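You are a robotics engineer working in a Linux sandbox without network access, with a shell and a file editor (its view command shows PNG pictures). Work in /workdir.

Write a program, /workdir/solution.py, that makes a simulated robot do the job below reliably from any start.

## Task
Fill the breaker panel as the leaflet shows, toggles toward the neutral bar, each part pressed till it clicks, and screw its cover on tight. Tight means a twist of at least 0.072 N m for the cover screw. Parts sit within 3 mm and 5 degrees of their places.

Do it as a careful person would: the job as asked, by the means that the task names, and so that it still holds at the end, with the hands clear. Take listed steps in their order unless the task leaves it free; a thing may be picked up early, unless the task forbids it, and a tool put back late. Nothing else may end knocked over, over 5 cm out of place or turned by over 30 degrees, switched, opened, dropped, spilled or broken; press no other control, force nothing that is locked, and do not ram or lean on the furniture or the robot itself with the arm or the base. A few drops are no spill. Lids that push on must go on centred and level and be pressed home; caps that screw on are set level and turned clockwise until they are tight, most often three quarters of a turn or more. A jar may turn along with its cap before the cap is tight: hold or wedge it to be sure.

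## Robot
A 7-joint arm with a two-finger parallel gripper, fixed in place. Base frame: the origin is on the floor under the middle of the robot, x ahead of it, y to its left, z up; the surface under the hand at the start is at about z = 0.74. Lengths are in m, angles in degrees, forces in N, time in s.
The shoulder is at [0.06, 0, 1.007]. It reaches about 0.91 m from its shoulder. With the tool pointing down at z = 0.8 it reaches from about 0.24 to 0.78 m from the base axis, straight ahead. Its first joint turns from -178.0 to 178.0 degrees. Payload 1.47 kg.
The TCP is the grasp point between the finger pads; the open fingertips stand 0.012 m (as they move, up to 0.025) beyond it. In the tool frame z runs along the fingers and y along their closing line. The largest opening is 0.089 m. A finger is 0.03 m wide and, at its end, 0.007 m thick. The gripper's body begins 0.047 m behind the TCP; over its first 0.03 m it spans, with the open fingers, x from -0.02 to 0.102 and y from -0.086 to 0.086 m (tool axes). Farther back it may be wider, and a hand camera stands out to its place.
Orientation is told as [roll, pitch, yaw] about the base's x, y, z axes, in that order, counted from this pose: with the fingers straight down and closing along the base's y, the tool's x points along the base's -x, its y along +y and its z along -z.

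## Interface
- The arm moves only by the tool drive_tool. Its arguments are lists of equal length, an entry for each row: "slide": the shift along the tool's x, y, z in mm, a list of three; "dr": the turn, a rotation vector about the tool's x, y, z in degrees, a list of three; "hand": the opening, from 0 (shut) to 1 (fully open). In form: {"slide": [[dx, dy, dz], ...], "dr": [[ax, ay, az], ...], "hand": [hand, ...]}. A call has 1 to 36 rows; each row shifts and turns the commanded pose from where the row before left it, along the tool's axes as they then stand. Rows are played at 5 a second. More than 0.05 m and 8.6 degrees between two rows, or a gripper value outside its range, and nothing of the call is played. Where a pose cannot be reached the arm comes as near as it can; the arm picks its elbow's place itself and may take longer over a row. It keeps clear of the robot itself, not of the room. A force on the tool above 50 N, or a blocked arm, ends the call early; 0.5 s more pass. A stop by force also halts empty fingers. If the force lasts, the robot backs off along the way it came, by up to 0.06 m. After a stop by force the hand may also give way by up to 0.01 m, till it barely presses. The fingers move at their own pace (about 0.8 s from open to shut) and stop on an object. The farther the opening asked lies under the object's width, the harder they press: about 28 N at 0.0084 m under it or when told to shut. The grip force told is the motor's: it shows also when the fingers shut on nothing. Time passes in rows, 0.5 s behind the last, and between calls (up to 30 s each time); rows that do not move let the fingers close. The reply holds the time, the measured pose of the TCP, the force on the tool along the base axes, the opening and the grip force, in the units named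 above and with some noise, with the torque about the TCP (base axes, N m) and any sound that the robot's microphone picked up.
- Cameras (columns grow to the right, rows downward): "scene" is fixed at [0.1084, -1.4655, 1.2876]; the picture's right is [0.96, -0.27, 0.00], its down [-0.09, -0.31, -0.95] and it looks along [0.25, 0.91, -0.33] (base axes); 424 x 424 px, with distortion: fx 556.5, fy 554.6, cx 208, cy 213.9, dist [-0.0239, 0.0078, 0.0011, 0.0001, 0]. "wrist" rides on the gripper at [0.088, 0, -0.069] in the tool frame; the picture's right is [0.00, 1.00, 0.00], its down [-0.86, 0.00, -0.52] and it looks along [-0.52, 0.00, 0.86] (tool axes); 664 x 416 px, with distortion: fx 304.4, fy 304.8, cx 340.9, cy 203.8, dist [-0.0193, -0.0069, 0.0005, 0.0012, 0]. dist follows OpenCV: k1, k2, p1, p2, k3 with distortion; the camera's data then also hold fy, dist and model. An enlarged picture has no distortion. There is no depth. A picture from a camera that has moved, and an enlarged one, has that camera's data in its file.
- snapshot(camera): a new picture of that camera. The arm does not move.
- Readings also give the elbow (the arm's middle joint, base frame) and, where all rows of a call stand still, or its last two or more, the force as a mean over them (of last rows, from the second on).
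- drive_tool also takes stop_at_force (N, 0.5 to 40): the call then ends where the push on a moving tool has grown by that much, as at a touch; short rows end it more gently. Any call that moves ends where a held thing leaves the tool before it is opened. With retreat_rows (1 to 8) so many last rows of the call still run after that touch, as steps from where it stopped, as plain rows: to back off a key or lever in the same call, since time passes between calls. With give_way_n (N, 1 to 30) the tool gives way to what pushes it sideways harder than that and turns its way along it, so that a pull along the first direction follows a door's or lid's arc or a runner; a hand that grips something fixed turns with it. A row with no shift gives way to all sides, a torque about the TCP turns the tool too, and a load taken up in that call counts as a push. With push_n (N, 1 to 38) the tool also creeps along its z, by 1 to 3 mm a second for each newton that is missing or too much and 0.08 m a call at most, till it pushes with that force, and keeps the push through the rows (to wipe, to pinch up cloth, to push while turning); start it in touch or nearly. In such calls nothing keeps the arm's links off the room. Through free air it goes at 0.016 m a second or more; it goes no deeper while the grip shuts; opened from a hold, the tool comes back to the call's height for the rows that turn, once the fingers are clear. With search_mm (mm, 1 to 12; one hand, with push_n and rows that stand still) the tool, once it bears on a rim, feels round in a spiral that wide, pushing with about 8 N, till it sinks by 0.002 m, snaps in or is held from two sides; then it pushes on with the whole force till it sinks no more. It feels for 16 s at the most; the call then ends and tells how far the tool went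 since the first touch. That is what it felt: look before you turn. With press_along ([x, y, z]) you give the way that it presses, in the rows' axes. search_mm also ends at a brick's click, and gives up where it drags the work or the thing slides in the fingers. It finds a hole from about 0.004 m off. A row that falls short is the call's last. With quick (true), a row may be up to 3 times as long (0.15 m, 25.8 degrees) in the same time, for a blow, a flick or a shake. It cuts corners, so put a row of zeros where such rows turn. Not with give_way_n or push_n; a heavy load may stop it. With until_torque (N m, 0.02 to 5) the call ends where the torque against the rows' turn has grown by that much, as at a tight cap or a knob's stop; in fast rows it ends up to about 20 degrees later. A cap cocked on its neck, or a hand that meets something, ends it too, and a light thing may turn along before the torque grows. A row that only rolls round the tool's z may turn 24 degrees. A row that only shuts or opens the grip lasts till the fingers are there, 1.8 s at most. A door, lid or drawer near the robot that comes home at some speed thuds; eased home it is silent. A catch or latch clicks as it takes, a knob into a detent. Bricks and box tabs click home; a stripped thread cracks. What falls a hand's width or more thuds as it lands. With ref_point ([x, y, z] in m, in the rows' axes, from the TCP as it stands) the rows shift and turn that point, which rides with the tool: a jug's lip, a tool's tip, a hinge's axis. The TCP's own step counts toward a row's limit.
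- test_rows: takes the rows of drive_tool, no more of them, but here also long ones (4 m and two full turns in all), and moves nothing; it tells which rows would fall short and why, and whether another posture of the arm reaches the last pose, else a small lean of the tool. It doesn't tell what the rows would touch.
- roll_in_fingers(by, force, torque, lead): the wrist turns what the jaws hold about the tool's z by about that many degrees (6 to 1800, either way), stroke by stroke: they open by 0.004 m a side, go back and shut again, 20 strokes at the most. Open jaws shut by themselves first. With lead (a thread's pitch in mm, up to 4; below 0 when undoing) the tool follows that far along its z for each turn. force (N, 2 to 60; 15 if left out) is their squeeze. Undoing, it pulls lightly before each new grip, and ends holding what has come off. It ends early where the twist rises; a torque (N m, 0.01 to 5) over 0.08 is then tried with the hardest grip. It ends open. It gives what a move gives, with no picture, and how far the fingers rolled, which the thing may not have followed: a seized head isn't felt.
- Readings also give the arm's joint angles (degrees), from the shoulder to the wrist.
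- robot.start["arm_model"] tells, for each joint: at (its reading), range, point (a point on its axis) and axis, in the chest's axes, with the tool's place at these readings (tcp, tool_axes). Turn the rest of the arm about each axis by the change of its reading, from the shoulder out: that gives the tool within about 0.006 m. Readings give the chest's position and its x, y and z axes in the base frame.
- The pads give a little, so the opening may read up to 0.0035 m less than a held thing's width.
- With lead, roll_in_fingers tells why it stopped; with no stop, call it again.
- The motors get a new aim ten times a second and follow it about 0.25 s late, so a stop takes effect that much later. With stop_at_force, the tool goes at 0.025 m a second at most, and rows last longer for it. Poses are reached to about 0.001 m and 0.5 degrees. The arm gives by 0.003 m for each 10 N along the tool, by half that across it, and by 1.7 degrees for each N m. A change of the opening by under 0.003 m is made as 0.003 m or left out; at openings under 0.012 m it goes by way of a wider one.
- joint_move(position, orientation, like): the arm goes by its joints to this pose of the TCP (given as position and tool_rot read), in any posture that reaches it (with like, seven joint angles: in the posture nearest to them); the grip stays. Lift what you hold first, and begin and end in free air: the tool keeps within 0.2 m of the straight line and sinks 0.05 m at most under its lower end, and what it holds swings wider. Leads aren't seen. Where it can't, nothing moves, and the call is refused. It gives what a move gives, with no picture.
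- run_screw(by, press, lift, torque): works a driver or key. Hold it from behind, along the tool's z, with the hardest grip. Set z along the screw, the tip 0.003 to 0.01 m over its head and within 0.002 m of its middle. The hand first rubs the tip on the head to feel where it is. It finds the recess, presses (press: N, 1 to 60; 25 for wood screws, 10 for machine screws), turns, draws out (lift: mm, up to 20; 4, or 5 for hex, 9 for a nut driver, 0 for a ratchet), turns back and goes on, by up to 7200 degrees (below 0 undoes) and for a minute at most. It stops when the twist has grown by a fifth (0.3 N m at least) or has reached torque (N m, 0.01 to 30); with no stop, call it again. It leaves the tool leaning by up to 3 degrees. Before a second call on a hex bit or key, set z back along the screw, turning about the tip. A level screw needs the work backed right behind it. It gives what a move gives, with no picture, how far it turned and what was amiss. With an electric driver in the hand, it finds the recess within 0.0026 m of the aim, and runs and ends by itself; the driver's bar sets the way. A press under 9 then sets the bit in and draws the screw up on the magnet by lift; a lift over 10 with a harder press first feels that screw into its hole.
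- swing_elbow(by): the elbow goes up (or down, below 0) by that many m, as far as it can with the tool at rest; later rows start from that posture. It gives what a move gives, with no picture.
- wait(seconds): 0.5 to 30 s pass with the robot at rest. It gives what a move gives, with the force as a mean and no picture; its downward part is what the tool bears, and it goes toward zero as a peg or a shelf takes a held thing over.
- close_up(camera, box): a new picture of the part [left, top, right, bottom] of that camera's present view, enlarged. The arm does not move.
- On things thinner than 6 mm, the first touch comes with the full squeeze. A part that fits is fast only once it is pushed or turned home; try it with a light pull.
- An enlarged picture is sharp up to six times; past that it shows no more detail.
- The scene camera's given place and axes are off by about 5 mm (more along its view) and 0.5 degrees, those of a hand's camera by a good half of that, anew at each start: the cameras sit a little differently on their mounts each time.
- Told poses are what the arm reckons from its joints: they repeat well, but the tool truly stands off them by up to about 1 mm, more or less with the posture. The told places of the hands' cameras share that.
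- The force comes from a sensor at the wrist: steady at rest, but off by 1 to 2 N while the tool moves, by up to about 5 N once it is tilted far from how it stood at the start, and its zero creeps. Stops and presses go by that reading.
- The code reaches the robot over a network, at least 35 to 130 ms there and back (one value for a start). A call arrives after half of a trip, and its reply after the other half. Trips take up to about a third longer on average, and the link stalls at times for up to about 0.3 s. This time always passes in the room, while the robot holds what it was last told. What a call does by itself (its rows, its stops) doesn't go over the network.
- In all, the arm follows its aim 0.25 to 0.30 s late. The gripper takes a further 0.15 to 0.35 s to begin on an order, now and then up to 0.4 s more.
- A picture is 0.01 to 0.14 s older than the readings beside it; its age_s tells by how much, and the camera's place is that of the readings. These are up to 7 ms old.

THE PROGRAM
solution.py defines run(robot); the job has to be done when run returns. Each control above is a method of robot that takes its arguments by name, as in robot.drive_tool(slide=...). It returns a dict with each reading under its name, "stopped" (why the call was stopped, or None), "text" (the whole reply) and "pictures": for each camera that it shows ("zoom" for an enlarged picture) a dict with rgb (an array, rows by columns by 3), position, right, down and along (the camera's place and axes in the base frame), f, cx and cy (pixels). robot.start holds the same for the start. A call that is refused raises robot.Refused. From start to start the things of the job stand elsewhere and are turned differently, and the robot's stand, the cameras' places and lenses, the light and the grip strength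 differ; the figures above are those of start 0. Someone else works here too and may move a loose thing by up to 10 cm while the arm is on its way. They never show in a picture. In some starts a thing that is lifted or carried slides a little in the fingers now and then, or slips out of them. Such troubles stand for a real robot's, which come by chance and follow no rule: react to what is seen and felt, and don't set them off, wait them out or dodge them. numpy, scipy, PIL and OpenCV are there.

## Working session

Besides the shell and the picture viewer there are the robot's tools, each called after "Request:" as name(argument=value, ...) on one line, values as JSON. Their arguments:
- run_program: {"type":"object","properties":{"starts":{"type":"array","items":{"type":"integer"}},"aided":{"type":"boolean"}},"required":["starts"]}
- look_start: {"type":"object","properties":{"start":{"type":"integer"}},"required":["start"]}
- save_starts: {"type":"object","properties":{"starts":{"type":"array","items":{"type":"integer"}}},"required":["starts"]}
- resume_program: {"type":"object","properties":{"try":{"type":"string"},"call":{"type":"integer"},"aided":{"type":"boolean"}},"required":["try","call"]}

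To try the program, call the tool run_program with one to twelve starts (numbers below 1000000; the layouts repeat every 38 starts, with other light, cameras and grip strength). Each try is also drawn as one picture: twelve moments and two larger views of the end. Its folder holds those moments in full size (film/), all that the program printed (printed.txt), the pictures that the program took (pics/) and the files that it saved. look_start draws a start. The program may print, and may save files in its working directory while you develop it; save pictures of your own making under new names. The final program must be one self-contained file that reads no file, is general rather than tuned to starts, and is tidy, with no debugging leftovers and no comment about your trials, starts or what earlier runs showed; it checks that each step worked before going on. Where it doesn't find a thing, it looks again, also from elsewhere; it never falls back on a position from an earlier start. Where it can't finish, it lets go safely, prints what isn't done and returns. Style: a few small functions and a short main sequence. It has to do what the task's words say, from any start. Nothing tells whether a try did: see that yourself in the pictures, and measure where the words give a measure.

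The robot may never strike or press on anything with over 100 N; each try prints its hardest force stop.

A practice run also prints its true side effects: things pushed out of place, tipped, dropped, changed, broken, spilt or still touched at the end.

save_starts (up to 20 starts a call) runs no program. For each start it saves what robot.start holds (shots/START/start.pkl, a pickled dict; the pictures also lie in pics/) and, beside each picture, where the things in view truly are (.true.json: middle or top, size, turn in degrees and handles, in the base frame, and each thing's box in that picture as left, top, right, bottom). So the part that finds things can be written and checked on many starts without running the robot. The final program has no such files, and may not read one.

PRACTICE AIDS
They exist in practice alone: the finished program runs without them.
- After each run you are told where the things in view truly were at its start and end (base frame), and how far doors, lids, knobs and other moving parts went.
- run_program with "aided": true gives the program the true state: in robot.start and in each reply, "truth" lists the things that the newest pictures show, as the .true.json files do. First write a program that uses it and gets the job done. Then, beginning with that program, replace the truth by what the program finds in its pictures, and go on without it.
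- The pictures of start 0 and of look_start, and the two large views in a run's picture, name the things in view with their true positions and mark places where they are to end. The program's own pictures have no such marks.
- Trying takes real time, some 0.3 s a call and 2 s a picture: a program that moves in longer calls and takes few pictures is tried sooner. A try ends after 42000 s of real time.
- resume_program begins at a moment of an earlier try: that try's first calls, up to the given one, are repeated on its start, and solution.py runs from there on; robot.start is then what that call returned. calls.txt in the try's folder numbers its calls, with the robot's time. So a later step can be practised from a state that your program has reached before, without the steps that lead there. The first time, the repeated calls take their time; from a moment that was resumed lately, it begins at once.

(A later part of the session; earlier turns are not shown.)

Request:
run_program(starts=[87,77,78,82,83,85,86,89,91,94])

```text
start 87: the program ran to its end; ended at 2123 s after 1002 calls; force stops 0; side effects: none; picture: runs/049_start87/film.png
truly, at the start (base frame, m): panel cover middle [0.458, 0.433, 0.75], turned 109.0 degrees; fifteen amp breaker middle [0.432, -0.271, 0.752], turned 16.0 degrees; twenty amp breaker middle [0.57, -0.486, 0.752], turned 151.0 degrees; thirty amp breaker middle [0.449, -0.497, 0.752], turned 148.0 degrees; blank filler middle [0.362, -0.118, 0.752], turned 47.0 degrees; twenty amp breaker middle [0.319, -0.287, 0.752], turned 103.0 degrees; fifteen amp breaker middle [0.366, 0.129, 0.752], turned -116.0 degrees; twenty amp breaker middle [0.658, 0.005, 0.752], turned -170.0 degrees; neutral bar middle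 [0.632, 0.23, 0.746], turned -139.0 degrees; cover screw middle [0.594, -0.315, 0.743], turned 4.0 degrees; cross screwdriver middle [0.674, -0.215, 0.755], turned -97.0 degrees; breaker panel leaflet middle [0.842, -0.075, 0.873], turned -86.0 degrees
truly, at the end (base frame, m): panel cover middle [0.51, 0.021, 0.802], turned -90.0 degrees; fifteen amp breaker middle [0.535, 0.096, 0.782], turned -90.0 degrees; twenty amp breaker middle [0.535, -0.056, 0.782], turned -90.0 degrees; thirty amp breaker middle [0.535, 0.045, 0.782], turned -90.0 degrees; blank filler middle [0.535, 0.02, 0.777], turned 90.0 degrees; twenty amp breaker middle [0.535, 0.071, 0.782], turned -90.0 degrees; fifteen amp breaker middle [0.535, -0.031, 0.782], turned -90.0 degrees; twenty amp breaker middle [0.535, -0.005, 0.782], turned -90.0 degrees; cover screw middle [0.535, 0.129, 0.79], turned 101.0 degrees; cover screw middle [0.535, -0.089, 0.79], turned -110.0 degrees; cross screwdriver middle [0.674, -0.215, 0.755], turned -97.0 degrees; breaker panel leaflet middle [0.842, -0.075, 0.873], turned -86.0 degrees
Trouble: the blue part has slipped out.
Trouble: the blue part has slipped out.
Trouble: the red part has slipped out.
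Trouble: the green part has slipped out.
The panel is filled and closed.

start 77: the program ran to its end; ended at 2251 s after 1088 calls; force stops 1, the hardest at 50 N; side effects: none; picture: runs/049_start77/film.png
truly, at the start (base frame, m): panel cover middle [0.2, 0.489, 0.75], turned -12.0 degrees; fifteen amp breaker middle [0.86, 0.024, 0.752], turned -24.0 degrees; twenty amp breaker middle [0.673, 0.122, 0.752], turned 129.0 degrees; thirty amp breaker middle [0.554, 0.055, 0.752], turned 17.0 degrees; blank filler middle [0.759, -0.076, 0.752], turned 90.0 degrees; twenty amp breaker middle [0.732, -0.13, 0.752], turned -110.0 degrees; fifteen amp breaker middle [0.422, 0.141, 0.752], turned 152.0 degrees; twenty amp breaker middle [0.742, 0.303, 0.752], turned 89.0 degrees; neutral bar middle [0.4, 0.666, 0.746], turned -92.0 degrees; cover screw middle [0.571, 0.145, 0.744], turned -149.0 degrees; cover screw middle [0.677, 0.087, 0.744], turned 24.0 degrees
truly, at the end (base frame, m): panel cover middle [0.488, 0.303, 0.802], turned -45.0 degrees; fifteen amp breaker middle [0.542, 0.286, 0.782], turned -45.0 degrees; twenty amp breaker middle [0.47, 0.358, 0.782], turned -45.0 degrees; thirty amp breaker middle [0.488, 0.34, 0.783], turned -45.0 degrees; blank filler middle [0.506, 0.322, 0.777], turned 135.0 degrees; twenty amp breaker middle [0.524, 0.304, 0.782], turned -45.0 degrees; fifteen amp breaker middle [0.452, 0.376, 0.782], turned -45.0 degrees; twenty amp breaker middle [0.56, 0.268, 0.782], turned -45.0 degrees; cover screw middle [0.429, 0.399, 0.79], turned 119.0 degrees; cover screw middle [0.583, 0.245, 0.79], turned 108.0 degrees; cross screwdriver middle [0.756, 0.166, 0.755], turned -44.0 degrees; breaker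 panel leaflet middle [0.737, 0.54, 0.873], turned -45.0 degrees
Trouble: the panel is not in sight.
Trouble: the arm was stopped: stopped in row 10: the force on the tool passed its limit at 50 N (the readings are from after the stop); the commanded pose is now the measured one.
Trouble: the blue part has slipped out.
Trouble: the blue part has slipped out.
Trouble: something is in the way of the red part.
Trouble: the green part has slipped out.
Trouble: the screw part has slipped out.
The panel is filled and closed.

start 78: the program ran to its end; ended at 1872 s after 877 calls; force stops 0; side effects: none; picture: runs/049_start78/film.png
truly, at the start (base frame, m): panel cover middle [0.745, 0.141, 0.75], turned -50.0 degrees; fifteen amp breaker middle [0.365, -0.279, 0.752], turned 67.0 degrees; twenty amp breaker middle [0.666, -0.282, 0.752], turned 42.0 degrees; thirty amp breaker middle [0.241, -0.302, 0.752], turned -50.0 degrees; blank filler middle [0.458, -0.201, 0.77], turned 46.0 degrees; twenty amp breaker middle [0.169, -0.393, 0.752], turned -6.0 degrees; fifteen amp breaker middle [0.287, -0.185, 0.752], turned 10.0 degrees; twenty amp breaker middle [0.386, -0.098, 0.752], turned 84.0 degrees; neutral bar middle [0.825, -0.078, 0.746], turned -63.0 degrees; cover screw middle [0.333, -0.362, 0.743], turned -30.0 degrees; cover screw middle [0.461, -0.372, 0.744], turned -117.0 degrees; cross screwdriver middle [0.49, -0.441, 0.755], turned -120.0 degrees
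truly, at the end (base frame, m): panel cover middle [0.588, -0.134, 0.802], turned -135.0 degrees; fifteen amp breaker middle [0.569, -0.188, 0.782], turned -135.0 degrees; twenty amp breaker middle [0.551, -0.206, 0.782], turned -135.0 degrees; thirty amp breaker middle [0.623, -0.134, 0.782], turned -135.0 degrees; blank filler middle [0.605, -0.152, 0.777], turned -135.0 degrees; twenty amp breaker middle [0.587, -0.17, 0.782], turned -135.0 degrees; fifteen amp breaker middle [0.658, -0.098, 0.782], turned -135.0 degrees; twenty amp breaker middle [0.641, -0.116, 0.782], turned -135.0 degrees; cover screw middle [0.528, -0.229, 0.79], turned -131.0 degrees; cross screwdriver middle [0.49, -0.441, 0.755], turned -120.0 degrees; breaker panel leaflet middle [0.86, -0.326, 0.873], turned -136.0 degrees
Trouble: the fingers missed the screw's head.
The panel is filled and closed.

start 82: the program ran to its end; ended at 2189 s after 1038 calls; force stops 0; side effects: none; picture: runs/049_start82/film.png
truly, at the start (base frame, m): panel cover middle [0.439, 0.248, 0.75], turned 138.0 degrees; fifteen amp breaker middle [0.375, -0.416, 0.752], turned -5.0 degrees; twenty amp breaker middle [0.446, -0.307, 0.752], turned 154.0 degrees; thirty amp breaker middle [0.372, -0.112, 0.776], turned 165.0 degrees; blank filler middle [0.547, -0.42, 0.752], turned 32.0 degrees; twenty amp breaker middle [0.326, -0.276, 0.752], turned -173.0 degrees; fifteen amp breaker middle [0.407, -0.555, 0.752], turned -77.0 degrees; twenty amp breaker middle [0.599, -0.589, 0.752], turned 16.0 degrees; neutral bar middle [0.663, 0.274, 0.746], turned -136.0 degrees; cover screw middle [0.555, -0.292, 0.743], turned -171.0 degrees; cover screw middle [0.662, -0.254,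 0.743], turned 114.0 degrees; cross screwdriver middle [0.673, -0.405, 0.755], turned -99.0 degrees
truly, at the end (base frame, m): panel cover middle [0.51, -0.129, 0.802], turned -90.0 degrees; fifteen amp breaker middle [0.535, -0.054, 0.782], turned -90.0 degrees; twenty amp breaker middle [0.535, -0.079, 0.782], turned -90.0 degrees; thirty amp breaker middle [0.535, -0.105, 0.782], turned -90.0 degrees; blank filler middle [0.535, -0.13, 0.777], turned -90.0 degrees; twenty amp breaker middle [0.535, -0.155, 0.782], turned -90.0 degrees; fifteen amp breaker middle [0.535, -0.181, 0.782], turned -90.0 degrees; twenty amp breaker middle [0.535, -0.206, 0.782], turned -90.0 degrees; cover screw middle [0.535, -0.239, 0.79], turned 176.0 degrees; cover screw middle [0.535, -0.021, 0.79], turned 90.0 degrees; cross screwdriver middle [0.673, -0.405, 0.755], turned -99.0 degrees; breaker panel leaflet middle [0.805, -0.052, 0.873], turned -85.0 degrees
Trouble: the blue part has slipped out.
Trouble: the red part has slipped out.
Trouble: the red part has slipped out.
Trouble: the cover part has slipped out.
Trouble: the screw part has slipped out.
The panel is filled and closed.

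start 83: the program ran to its end; ended at 2095 s after 1012 calls; force stops 0; side effects: none; picture: runs/049_start83/film.png
truly, at the start (base frame, m): panel cover middle [0.135, 0.647, 0.75], turned 169.0 degrees; fifteen amp breaker middle [0.824, 0.152, 0.752], turned -114.0 degrees; twenty amp breaker middle [0.243, 0.31, 0.752], turned -161.0 degrees; thirty amp breaker middle [0.467, 0.209, 0.752], turned -151.0 degrees; blank filler middle [0.707, 0.003, 0.752], turned 59.0 degrees; twenty amp breaker middle [0.536, 0.14, 0.752], turned 137.0 degrees; fifteen amp breaker middle [0.505, 0.017, 0.752], turned 15.0 degrees; twenty amp breaker middle [0.412, 0.105, 0.752], turned 114.0 degrees; neutral bar middle [0.424, 0.602, 0.746], turned -22.0 degrees; cover screw middle [0.674, 0.097, 0.743], turned -124.0 degrees; cover screw middle [0.526, 0.301, 0.743], turned -28.0 degrees
truly, at the end (base frame, m): panel cover middle [0.383, 0.409, 0.802], turned -45.0 degrees; fifteen amp breaker middle [0.436, 0.392, 0.782], turned -45.0 degrees; twenty amp breaker middle [0.364, 0.464, 0.782], turned -45.0 degrees; thirty amp breaker middle [0.382, 0.446, 0.782], turned -45.0 degrees; blank filler middle [0.4, 0.428, 0.777], turned -45.0 degrees; twenty amp breaker middle [0.453, 0.374, 0.782], turned -45.0 degrees; fifteen amp breaker middle [0.346, 0.482, 0.782], turned -45.0 degrees; twenty amp breaker middle [0.418, 0.41, 0.782], turned -45.0 degrees; cover screw middle [0.477, 0.351, 0.79], turned -74.0 degrees; cover screw middle [0.323, 0.505, 0.79], turned 130.0 degrees; cross screwdriver middle [0.666, 0.322, 0.755], turned -51.0 degrees; breaker panel leaflet middle [0.649, 0.591, 0.873], turned -43.0 degrees
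Trouble: the green part has slipped out.
Trouble: the blue part has slipped out.
Trouble: the fingers missed the screw's head.
The panel is filled and closed.

start 85: the program ran to its end; ended at 2351 s after 1150 calls; force stops 0; side effects: none; picture: runs/049_start85/film.png
truly, at the start (base frame, m): panel cover middle [0.453, 0.23, 0.75], turned -179.0 degrees; fifteen amp breaker middle [0.624, -0.488, 0.752], turned 89.0 degrees; twenty amp breaker middle [0.347, 0.041, 0.752], turned 47.0 degrees; thirty amp breaker middle [0.401, -0.44, 0.752], turned 23.0 degrees; blank filler middle [0.493, -0.224, 0.77], turned -93.0 degrees; twenty amp breaker middle [0.334, -0.432, 0.752], turned 103.0 degrees; fifteen amp breaker middle [0.33, -0.081, 0.752], turned 108.0 degrees; twenty amp breaker middle [0.671, -0.021, 0.752], turned -144.0 degrees; neutral bar middle [0.656, 0.196, 0.746], turned -163.0 degrees; cover screw middle [0.659, -0.231, 0.744], turned -164.0 degrees; cover screw middle [0.352, -0.196, 0.743], turned -169.0 degrees
truly, at the end (base frame, m): panel cover middle [0.51, -0.03, 0.802], turned -90.0 degrees; fifteen amp breaker middle [0.535, -0.081, 0.782], turned -90.0 degrees; twenty amp breaker middle [0.535, -0.055, 0.782], turned -90.0 degrees; thirty amp breaker middle [0.535, -0.005, 0.782], turned -90.0 degrees; blank filler middle [0.535, -0.03, 0.777], turned -90.0 degrees; twenty amp breaker middle [0.535, 0.021, 0.782], turned -90.0 degrees; fifteen amp breaker middle [0.535, 0.046, 0.782], turned -90.0 degrees; twenty amp breaker middle [0.535, -0.106, 0.782], turned -90.0 degrees; cover screw middle [0.535, -0.139, 0.79], turned -112.0 degrees; cover screw middle [0.535, 0.079, 0.79], turned 100.0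 degrees; cross screwdriver middle [0.596, -0.289, 0.755], turned -86.0 degrees; breaker panel leaflet middle [0.843, -0.093, 0.873], turned -94.0 degrees
Trouble: the blue part has slipped out.
Trouble: the red part has slipped out.
Trouble: the green part has slipped out.
Trouble: the green part could not be gripped where it lay.
Trouble: the blue part has slipped out.
Trouble: the blue part has shifted in the fingers.
Trouble: the blue part has slipped out.
Trouble: the blue part has slipped out.
The panel is filled and closed.

start 86: the program ran to its end; ended at 2133 s after 1018 calls; force stops 0; side effects: none; picture: runs/049_start86/film.png
truly, at the start (base frame, m): panel cover middle [0.517, 0.369, 0.75], turned -96.0 degrees; fifteen amp breaker middle [0.289, 0.042, 0.752], turned 108.0 degrees; twenty amp breaker middle [0.455, -0.187, 0.752], turned 57.0 degrees; thirty amp breaker middle [0.385, -0.448, 0.752], turned 100.0 degrees; blank filler middle [0.374, -0.296, 0.752], turned -58.0 degrees; twenty amp breaker middle [0.265, -0.262, 0.752], turned -70.0 degrees; fifteen amp breaker middle [0.478, -0.291, 0.752], turned -13.0 degrees; twenty amp breaker middle [0.271, -0.102, 0.752], turned 157.0 degrees; neutral bar middle [0.616, 0.162, 0.746], turned 55.0 degrees; cover screw middle [0.59, -0.361, 0.743], turned 151.0 degrees; cover screw middle [0.346, -0.383, 0.743], turned 73.0 degrees
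truly, at the end (base frame, m): panel cover middle [0.46, 0.019, 0.802], turned -90.0 degrees; fifteen amp breaker middle [0.485, 0.096, 0.782], turned -90.0 degrees; twenty amp breaker middle [0.485, -0.056, 0.782], turned -90.0 degrees; thirty amp breaker middle [0.485, 0.045, 0.782], turned -90.0 degrees; blank filler middle [0.485, 0.02, 0.777], turned 90.0 degrees; twenty amp breaker middle [0.485, -0.005, 0.782], turned -90.0 degrees; fifteen amp breaker middle [0.485, -0.031, 0.782], turned -90.0 degrees; twenty amp breaker middle [0.485, 0.071, 0.782], turned -90.0 degrees; cover screw middle [0.485, 0.129, 0.79], turned 93.0 degrees; cover screw middle [0.485, -0.089, 0.79], turned -85.0 degrees; cross screwdriver middle [0.617, -0.219, 0.755], turned -88.0 degrees; breaker panel leaflet middle [0.781, -0.032, 0.873], turned -95.0 degrees
Trouble: the blue part has slipped out.
Trouble: the blue part has slipped out.
Trouble: the red part did not click.
The panel is filled and closed.

start 89: the program ran to its end; ended at 1930 s after 903 calls; force stops 0; side effects: none; picture: runs/049_start89/film.png
truly, at the start (base frame, m): panel cover middle [0.11, 0.619, 0.75], turned 117.0 degrees; fifteen amp breaker middle [0.517, 0.081, 0.752], turned -32.0 degrees; twenty amp breaker middle [0.279, 0.324, 0.752], turned 45.0 degrees; thirty amp breaker middle [0.588, -0.028, 0.752], turned 59.0 degrees; blank filler middle [0.38, 0.209, 0.752], turned -172.0 degrees; twenty amp breaker middle [0.619, 0.191, 0.752], turned -171.0 degrees; fifteen amp breaker middle [0.808, 0.06, 0.752], turned 82.0 degrees; twenty amp breaker middle [0.48, 0.192, 0.752], turned -45.0 degrees; neutral bar middle [0.399, 0.722, 0.746], turned 88.0 degrees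; cover screw middle [0.628, 0.03, 0.743], turned -172.0 degrees; cover screw middle [0.601, 0.05, 0.743], turned -121.0 degrees
truly, at the end (base frame, m): panel cover middle [0.417, 0.376, 0.802], turned -45.0 degrees; fifteen amp breaker middle [0.381, 0.446, 0.782], turned -45.0 degrees; twenty amp breaker middle [0.399, 0.428, 0.782], turned -45.0 degrees; thirty amp breaker middle [0.417, 0.41, 0.782], turned -45.0 degrees; blank filler middle [0.435, 0.392, 0.777], turned 135.0 degrees; twenty amp breaker middle [0.489, 0.339, 0.782], turned -45.0 degrees; fifteen amp breaker middle [0.471, 0.356, 0.782], turned -45.0 degrees; twenty amp breaker middle [0.453, 0.374, 0.782], turned -45.0 degrees; cover screw middle [0.358, 0.469, 0.79], turned 43.0 degrees; cover screw middle [0.512, 0.315, 0.79], turned -163.0 degrees; cross screwdriver middle [0.678, 0.277, 0.755], turned -56.0 degrees; breaker panel leaflet middle [0.641, 0.562, 0.873], turned -44.0 degrees
Trouble: the fingers missed the screw part.
The panel is filled and closed.

start 91: the program ran to its end; ended at 2128 s after 1029 calls; force stops 0; side effects: none; picture: runs/049_start91/film.png
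truly, at the start (base frame, m): panel cover middle [0.436, 0.327, 0.75], turned -22.0 degrees; fifteen amp breaker middle [0.67, 0.052, 0.752], turned -14.0 degrees; twenty amp breaker middle [0.34, -0.42, 0.752], turned 121.0 degrees; thirty amp breaker middle [0.527, -0.334, 0.752], turned -134.0 degrees; blank filler middle [0.548, -0.21, 0.752], turned 146.0 degrees; twenty amp breaker middle [0.352, -0.148, 0.752], turned -159.0 degrees; fifteen amp breaker middle [0.442, -0.18, 0.776], turned 107.0 degrees; twenty amp breaker middle [0.471, -0.522, 0.752], turned 128.0 degrees; neutral bar middle [0.673, 0.188, 0.746], turned 92.0 degrees; cover screw middle [0.408, -0.314, 0.743], turned 122.0 degrees; cover screw middle [0.434, -0.375, 0.743], turned 164.0 degrees; cross screwdriver middle [0.652, -0.284, 0.755], turned -98.0 degrees
truly, at the end (base frame, m): panel cover middle [0.51, -0.031, 0.802], turned -90.0 degrees; fifteen amp breaker middle [0.535, -0.081, 0.782], turned -90.0 degrees; twenty amp breaker middle [0.535, -0.055, 0.782], turned -90.0 degrees; thirty amp breaker middle [0.535, -0.005, 0.782], turned -90.0 degrees; blank filler middle [0.535, -0.03, 0.777], turned 90.0 degrees; twenty amp breaker middle [0.535, 0.021, 0.782], turned -90.0 degrees; fifteen amp breaker middle [0.535, 0.046, 0.782], turned -90.0 degrees; twenty amp breaker middle [0.535, -0.106, 0.782], turned -90.0 degrees; cover screw middle [0.535, -0.139, 0.79], turned -87.0 degrees; cover screw middle [0.535, 0.079, 0.79], turned 99.0 degrees; cross screwdriver middle [0.652, -0.284, 0.755], turned -98.0 degrees; breaker panel leaflet middle [0.84, -0.057, 0.873], turned -93.0 degrees
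Trouble: the red part has slipped out.
Trouble: the red part has slipped out.
Trouble: the red part has slipped out.
Trouble: the red part has slipped out.
The panel is filled and closed.

start 94: the program ran to its end; ended at 1786 s after 865 calls; force stops 1, the hardest at 50 N; side effects: none; picture: runs/049_start94/film.png
truly, at the start (base frame, m): panel cover middle [0.392, 0.247, 0.75], turned -101.0 degrees; fifteen amp breaker middle [0.607, -0.169, 0.752], turned -50.0 degrees; twenty amp breaker middle [0.294, -0.029, 0.752], turned 86.0 degrees; thirty amp breaker middle [0.298, -0.168, 0.752], turned 61.0 degrees; blank filler middle [0.288, -0.562, 0.752], turned 28.0 degrees; twenty amp breaker middle [0.611, -0.551, 0.752], turned -25.0 degrees; fifteen amp breaker middle [0.296, -0.439, 0.752], turned -5.0 degrees; twenty amp breaker middle [0.333, -0.299, 0.752], turned 101.0 degrees; neutral bar middle [0.594, 0.1, 0.746], turned 36.0 degrees; cover screw middle [0.339, -0.372, 0.743], turned -176.0 degrees; cover screw middle [0.395, -0.245, 0.743], turned 157.0 degrees; cross screwdriver middle [0.539, -0.351, 0.755], turned -67.0 degrees
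truly, at the end (base frame, m): panel cover middle [0.46, -0.08, 0.802], turned -90.0 degrees; fifteen amp breaker middle [0.485, -0.131, 0.782], turned -90.0 degrees; twenty amp breaker middle [0.485, -0.029, 0.782], turned -90.0 degrees; thirty amp breaker middle [0.485, -0.055, 0.782], turned -90.0 degrees; blank filler middle [0.485, -0.08, 0.777], turned -90.0 degrees; twenty amp breaker middle [0.485, -0.156, 0.782], turned -90.0 degrees; fifteen amp breaker middle [0.485, -0.004, 0.782], turned -90.0 degrees; twenty amp breaker middle [0.485, -0.105, 0.782], turned -90.0 degrees; cover screw middle [0.485, -0.189, 0.79], turned -118.0 degrees; cover screw middle [0.485, 0.029, 0.79], turned 95.0 degrees; cross screwdriver middle [0.539, -0.351, 0.755], turned -67.0 degrees; breaker panel leaflet middle [0.781, -0.09, 0.873], turned -91.0 degrees
Trouble: the blue part is not where it was.
The panel is filled and closed.
```

```bash
cd /workdir; wc -l src/*.py; ls runs | tail -15; cat dev/F; cat build.sh
```

```text
   99 src/a_geom.py
  226 src/b_shapes.py
  482 src/c_vision.py
   93 src/cc_stray.py
  223 src/d_arm.py
  169 src/e_bench.py
  363 src/f_handling.py
  237 src/g_job.py
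 1892 total
048_start53
048_start54
048_start56
048_start57
048_start84
049_start77
049_start78
049_start82
049_start83
049_start85
049_start86
049_start87
049_start89
049_start91
049_start94
#!/bin/sh
sed -E 's/stop_at_force/saf/; s/until_torque/ut/; s/ M\[[^]]*\]//; s/ J\[[^]]*\]//; s/: the force on the tool.*//' | cut -c1-${1:-150}
#!/bin/sh
# build.sh [extra files]: concatenates src/*.py and the extras into solution.py
cat src/*.py "$@" > solution.py
python3 -m py_compile solution.py
```

```bash
cd /workdir; grep -n -i -E "50 N|stopped|not in sight|in the way" runs/049_start77/log.txt | dev/F 220 | head -30; echo; cat runs/049_start77/printed.txt | head -40
```

```text
49:  62 136.7 drive13 {'saf': 2.5} [466.9, 528.7, 805.9] [0.0, -58.1, 30.1] F[0.0, 0.3, 1.2] w15.9 ['stopped in row 13
58:  67 145.4 drive16  [460.3, 527.1, 831.7] [11.1, -56.7, 52.3] F[-1.7, 3.6, 1.1] w24.0 ['stopped in row 10
59:[67 145.4] take TROUBLE the arm was stopped: stopped in row 10
111:  117 252.2 drive19  [429.0, 112.4, 811.9] [-0.3, 60.0, 149.9] F[-1.0, 0.5, 0.0] w21.6 ['stopped in row 19: the held thing left the tool; the command']
139:  150 322.1 drive14 {'saf': 2.5} [443.5, 89.0, 766.5] [-0.2, 60.0, -120.3] F[-0.3, 0.5, 1.7] w72.1 ['stopped in row 13
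150:  161 343.5 drive20  [454.3, 187.6, 880.2] [0.1, -0.1, -152.6] F[-0.7, 0.3, -0.1] w8.4 ['stopped in row 10: the held thing left the tool; the command']
176:  192 399.7 drive14 {'saf': 2.5} [441.7, 85.5, 768.4] [-0.1, 60.2, -120.1] F[0.1, 0.1, 0.9] w72.1 ['stopped in row 13
233:  237 476.3 drive14 {'saf': 5} [615.4, -48.6, 804.4] [1.4, 75.6, -148.4] F[-0.1, 1.2, 2.4] w55.9 ['stopped in row 13
234:[237 476.3] put TROUBLE something is in the way of the red part
239:  241 490.3 drive26 {'saf': 3} [674.4, 119.7, 773.9] [0.3, -14.9, 130.0] F[-0.1, -0.1, 0.6] w38.1 ['stopped in row 26
266:  274 556.8 drive13 {'saf': 2.5} [650.7, 146.6, 765.5] [0.4, 60.1, -89.6] F[0.4, 0.3, 1.2] w72.1 ['stopped in row 13
319:  318 635.2 drive31  [560.9, 56.8, 804.8] [0.2, 3.0, 119.2] F[-0.3, 0.2, -0.3] w0.0 ['stopped in row 17: the held thing left the tool; the command']
347:  351 695.2 drive13 {'saf': 2.5} [558.2, 52.8, 774.3] [-0.3, 60.4, -150.3] F[0.4, 0.5, 0.4] w72.1 ['stopped in row 12
384:  381 770.8 drive14 {'saf': 2.5} [573.9, 31.1, 779.1] [-0.1, 78.2, -150.0] F[1.0, 0.7, 1.4] w72.1 ['stopped in row 13
426:  416 843.5 drive13 {'saf': 2.5} [574.8, 31.7, 778.5] [-0.1, 75.4, -149.9] F[0.3, 0.2, 0.9] w72.1 ['stopped in row 13
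468:  452 915.9 drive13 {'saf': 2.5} [578.6, 34.3, 777.0] [-0.3, -52.9, 30.1] F[0.2, 0.5, 0.6] w72.1 ['stopped in row 4
505:  483 981.5 drive14 {'saf': 2.5} [577.5, 32.5, 771.5] [-0.3, -50.0, 30.2] F[0.2, 0.6, -0.5] w72.1 ['stopped in row 9
549:  519 1057.9 drive17 {'saf': 8} [478.2, 295.3, 825.8] [0.1, -0.1, -45.0] F[-0.9, -0.2, -2.4] w11.9 ['stopped in row 17
569:  543 1095.1 drive7 {'saf': 2} [666.9, 85.8, 765.2] [-0.2, -0.1, -174.5] F[-0.5, 0.4, -0.2] w13.5 ['stopped in row 6
571:  546 1098.7 drive8  [657.5, 80.2, 807.4] [-0.2, 0.0, -174.5] F[-0.2, 0.2, 0.0] w0.0 ['stopped in row 5: the held thing left the tool; the commande']
603:  587 1168.8 drive7 {'saf': 2} [577.4, 149.4, 765.0] [0.0, -0.1, 26.9] F[0.0, 0.2, -0.3] w13.5 ['stopped in row 6
623:  607 1214.1 drive7 {'saf': 2} [564.8, 79.7, 765.0] [0.0, -0.1, -179.3] F[-0.2, 0.6, 0.0] w14.0 ['stopped in row 7
641:  625 1246.9 drive7 {'saf': 2} [553.3, 68.1, 764.9] [0.0, 0.0, 32.6] F[-0.4, -0.2, -0.1] w20.8 ['stopped in row 6
651:  633 1261.4 drive14 {'saf': 2.5} [416.9, 410.4, 819.2] [-0.7, 77.7, 134.4] F[-0.5, 0.4, -0.6] w8.9 ['stopped in row 14
675:  662 1305.7 drive7 {'saf': 2} [668.9, 85.8, 765.0] [-0.1, 0.1, -33.0] F[-0.3, 0.2, -0.6] w14.0 ['stopped in row 6
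692:  678 1338.0 drive7 {'saf': 2} [629.4, 61.2, 764.9] [0.1, 0.1, -176.4] F[-0.1, 0.4, -0.6] w20.8 ['stopped in row 6
702:  686 1352.7 drive13 {'saf': 2.5} [589.4, 229.1, 824.6] [-0.5, 79.7, -65.5] F[0.0, 0.3, 1.1] w8.9 ['stopped in row 7
705:  689 1357.4 drive13 {'saf': 2.5} [590.2, 228.2, 818.3] [-0.9, 79.6, -65.8] F[-1.0, -0.3, -1.3] w8.9 ['stopped in row 11
720:  705 1386.2 drive8 {'saf': 2} [420.5, 407.1, 820.1] [0.1, 0.1, 135.1] F[-0.3, -0.1, 0.4] w14.9 ['stopped in row 6
733:  718 1419.4 drive14 {'ut': 0.072} [422.0, 409.0, 820.0] [-0.3, -0.3, 121.2] F[-0.6, 0.7, -0.5] w8.9 ['stopped in row 10: the torque grew by the amount asked; the ']

Trouble: the panel is not in sight.
Trouble: the arm was stopped: stopped in row 10: the force on the tool passed its limit at 50 N (the readings are from after the stop); the commanded pose is now the measured one.
Trouble: the blue part has slipped out.
Trouble: the blue part has slipped out.
Trouble: something is in the way of the red part.
Trouble: the green part has slipped out.
Trouble: the screw part has slipped out.
The panel is filled and closed.
```

```bash
cd /workdir; cat src/d_arm.py
```

```text
# ---------------------------------------------------------------- the arm

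class Kinematics:
    """The arm's joints, from the model that the robot tells."""

    def __init__(self, start):
        model = start["arm_model"]
        chest = shift(*np.multiply(start["chest position"], 1000))
        chest[:3, :3] = np.transpose(start["chest axes"])
        self.zero = np.radians(model["at"])
        self.low, self.high = np.radians(model["range"]).T + [[0.06], [-0.06]]
        self.high[3] -= 0.14  # With the elbow folded right up, the arm is in its own way.
        self.points = at(chest, np.multiply(model["point"], 1000))
        self.axes = np.array([unit(chest[:3, :3] @ axis) for axis in model["axis"]])
        self.tool = chest @ frame(np.multiply(model["tcp"], 1000), *model["tool_axes"][1:])

    def forward(self, joints):
        """The tool's pose, and a point and the direction of each joint's axis."""
        T, points, axes = np.eye(4), np.zeros((7, 3)), np.zeros((7, 3))
        for i, change in enumerate(joints - self.zero):
            points[i], axes[i] = at(T, self.points[i]), T[:3, :3] @ self.axes[i]
            T[:3, :3] = T[:3, :3] @ cv2.Rodrigues(self.axes[i] * change)[0]
            T[:3, 3] = points[i] - T[:3, :3] @ self.points[i]
        return T @ self.tool, points, axes

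    def wrist(self, joints):
        return Thing("wrist", WRIST, shift(*self.forward(joints)[1][5]))

    def follow(self, goal, joints, relax=0):
        """The joint angles near the given ones that reach the goal, or None."""
        rest = joints
        for step in range(relax + 20):
            T, points, axes = self.forward(joints)
            error = np.r_[(goal - T)[:3, 3] / 250, cv2.Rodrigues(goal[:3, :3] @ T[:3, :3].T)[0].ravel()]
            if step >= relax and np.abs(error).max() < 1e-3:
                return joints
            J = np.vstack([cross(axes, T[:3, 3] - points).T / 250, axes.T])
            back = J.T @ inv(J @ J.T + (2e-4 + 0.02 * error @ error) * np.eye(6))
            change = back @ error + (step < relax) * 0.4 * (np.eye(7) - back @ J) @ (rest - joints)
            joints = np.clip(joints + change / max(1, 2 * np.abs(change).max()), self.low, self.high)
        return None

    def posture(self, goal):
        """Joint angles that reach the goal with the elbow up, or None."""
        wrist = at(goal, [0, 0, -247]) - self.points[0]
        if np.linalg.norm(wrist) > 720:
            return None
        swing = np.arctan2(wrist[1], wrist[0])
        side = np.array([-np.sin(swing), np.cos(swing), 0])
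        roll = np.arctan2(-goal[:3, 0] @ side, -goal[:3, 1] @ side)
        for last in (roll, -roll) if abs(roll) > 2.2 else (roll,):
            joints = self.follow(goal, np.array([swing, 0, 0, 1.7, 0, 1.6, np.clip(last, -2.8, 2.8)]), relax=6)
            if joints is not None:
                return joints
        return None

    def ways_up(self, joints):
        """Ever longer series of postures that take the hand up and away from where a posture has it."""
        pose, shoulder = self.forward(joints)[0], self.points[0]
        way = shoulder + 450 * unit((pose[:3, 3] - shoulder) * [1, 1, 0]) + 100 * UP - pose[:3, 3]
        raised = [self.follow(shift(*share * way) @ pose, joints) for share in (0.2, 0.5)]
        raised = [posture for posture in raised if posture is not None]
        tucked = np.array([joints[0], -0.3, 0, 1.5, 0, 1.8, joints[6]])
        return [[]] + [[posture] for posture in raised] + [raised[-1:] + [tucked]]


def rows_through(start, poses):
    """The rows of drive_tool that lead through the poses, and the pose where they end."""
    rows = {"slide": [], "dr": []}
    for goal in poses:
        step = inv(start) @ goal
        rows["slide"].append(step[:3, 3].round(1).tolist())
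        rows["dr"].append(rotvec(step).round(1).tolist())
        start = start @ shift(*rows["slide"][-1]) @ turn(*rows["dr"][-1])
    return rows, start


class Arm:
    """The robot's moves; aim is the commanded pose, pose the measured one, load a held thing in the tool frame."""

    def __init__(self, robot):
        self.robot, self.kinematics, self.load = robot, Kinematics(robot.start), None
        self.read(robot.start)
        self.aim, self.opening = self.pose, self.width

    def read(self, reply):
        self.pose = shift(*np.multiply(reply["position"], 1000))
        self.pose[:3, :3] = Rotation.from_euler("xyz", reply["tool_rot"], degrees=True).as_matrix() @ DOWN[:3, :3]
        self.width, self.joints = 1000 * reply["grip_width"], np.radians(reply["joint angles"])
        self.force = np.array(reply.get("mean force", reply["force"]))
        self.stopped, self.text = reply["stopped"], reply["text"]
        if self.load and (self.width < 3 or "left the tool" in self.text):
            lost, self.load, self.aim = self.load, None, self.pose
            raise Trouble(f"the {lost.kind} part has slipped out")

    def drive(self, poses, **options):
        """Goes through the poses, a row for each; tells why it was stopped, if it was."""
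        for first in range(0, len(poses), 36):
            rows, self.aim = rows_through(self.aim, poses[first:first + 36])
            hand = [min(1.0, self.opening / 89)] * len(rows["dr"])
            self.read(self.robot.drive_tool(**rows, hand=hand, **options))
            if self.stopped:
                self.aim = self.pose
                break
        return self.stopped

    def move(self, goal, step=30.0, **options):
        return self.drive(between(self.aim, goal, step), **options)

    def reaches(self, poses):
        """Whether the robot finds that it gets through the poses."""
        rows, _ = rows_through(self.aim, poses[::-(len(poses) // 36 + 1)][::-1])
        return "every row is in reach" in self.robot.test_rows(**rows, hand=[0] * len(rows["dr"]))

    def grip(self, opening):
        self.opening = opening
        self.drive([self.aim] * 2)

    def jump(self, joints, splits=3):
        """Goes to a posture by the joints, in parts if the robot refuses the whole; tells whether it got there."""
        goal = self.kinematics.forward(joints)[0]
        angles = Rotation.from_matrix((goal @ DOWN)[:3, :3]).as_euler("xyz", degrees=True)
        try:
            self.read(self.robot.joint_move(position=(goal[:3, 3] / 1000).tolist(), orientation=angles.tolist(),
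                                            like=np.degrees(joints).tolist()))
        except self.robot.Refused:
            return splits > 0 and self.jump((self.joints + joints) / 2, splits - 1) and self.jump(joints, splits - 1)
        self.aim = goal
        return self.arrived()

    def arrived(self):
        there = not self.stopped and np.hypot(*gap(self.pose, self.aim)) < 6
        if not there:
            self.aim = self.pose
        if self.stopped:
            raise Trouble(f"the arm was stopped: {self.stopped}")
        return there

    def movers(self, pose):
        return [hand_at(pose, self.width)] + ([self.load.moved(pose)] if self.load else [])

    def lowest(self, pose):
        return min(mover.lowest for mover in self.movers(pose))

    def room(self, joints, obstacles):
        """The least gap that the hand, its load and the wrist keep in a posture."""
        movers = self.movers(self.kinematics.forward(joints)[0]) + [self.kinematics.wrist(joints)]
        return min(clearance(mover, obstacles) for mover in movers)

    def passes(self, pose, obstacles):
        return all(clearance(mover, obstacles, 12) >= 12 for mover in self.movers(pose))

    def copes(self, poses, obstacles):
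        """Whether the arm gets through the poses from the posture that it has, with its wrist clear."""
        joints = self.joints
        for pose in poses:
            joints = self.kinematics.follow(pose, joints)
            if joints is None or clearance(self.kinematics.wrist(joints), obstacles) < 10:
                return False
        return True

    def way_is_clear(self, stops, obstacles):
        margin = min(15.0, self.room(stops[0], obstacles) - 2, self.room(stops[-1], obstacles) - 2)
        for first, last in zip(stops, stops[1:]):
            count = 2 + int(np.abs(last - first) @ [20, 20, 10, 15, 8, 8, 4])
            if any(self.room(joints, obstacles) < margin for joints in np.linspace(first, last, count)[1:]):
                return False
        return True

    def swing(self, joints, obstacles):
        """Goes to a posture by the joints, on the lowest way that is clear; tells whether it got there."""
        ways = itertools.product(*[enumerate(self.kinematics.ways_up(end)) for end in (self.joints, joints)])
        for (_, up), (_, down) in sorted(ways, key=lambda way: way[0][0] + way[1][0]):
            stops = up + down[::-1] + [joints]
            if self.way_is_clear([self.joints] + stops, obstacles):
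                return all(self.jump(stop) for stop in stops)
        return False

    def raised(self, pose, level):
        """The tool's pose straight over a pose, with all that it moves that far over the table at least."""
        return shift(z=max(0, TABLE + level - self.lowest(pose))) @ pose

    def level_ways(self, goal, level):
        """Ways from over where the tool is to over the goal, which turn at the start, on the way or at the end."""
        short = (heading(goal[:3, 1]) - heading(self.aim[:3, 1]) + 180) % 360 - 180
        first, last = self.raised(self.aim, level), self.raised(goal, level)
        way = last[:3, 3] - first[:3, 3]
        for spin in (short, short - np.copysign(360, short)):
            for before, after in ((0, 1), (0, 0), (1, 0)):
                begin, end = shift(*before * way) @ first, shift(*-after * way) @ last
                yield [first] + between(first, begin, 30) + between(begin, end, 30, spin) + between(end, last, 30)

    def over(self, way, obstacles):
        """A level way, raised wherever it has to pass over something."""
        rises = [next((z for z in (0, 15, 30, 45, 60, 80, 100, 150) if self.passes(shift(z=z) @ pose, obstacles)), 260)
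                 for pose in way]
        stops = [shift(z=z) @ pose for z, pose in zip(ndimage.maximum_filter1d(rises, 3), way)]
        return [pose for first, last in zip(stops[:1] + stops, stops) for pose in between(first, last, 36)]

    def glide(self, goals, obstacles):
        """Goes by rows to over the first of the goals, on a low way from which it gets to all; tells whether it did."""
        for level in (40, 100, 300):
            ways = [self.over(way, obstacles) for way in self.level_ways(goals[0], level)]
            for way in sorted(ways, key=lambda way: sum(self.lowest(pose) - TABLE - 30 for pose in way)):
                if (all(self.passes(pose, obstacles) for pose in way)
                        and self.copes(way + goals, obstacles) and self.reaches(way + goals)):
                    self.drive(between(self.aim, way[0], 15) + way)
                    return self.arrived() and self.copes(goals, obstacles)
        return False

    def travel(self, joints, obstacles):
        """Takes the tool to where a posture has it."""
        if self.swing(joints, obstacles):
            return
        goal = self.kinematics.forward(joints)[0]
        if self.glide([goal], obstacles):
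            self.move(goal)
            return
        self.glide([frame(self.raised(self.aim, 150)[:3, 3], self.aim[:3, 1], -UP)], obstacles)
        if not self.swing(joints, obstacles):
            raise Trouble("no clear way for the arm")
```

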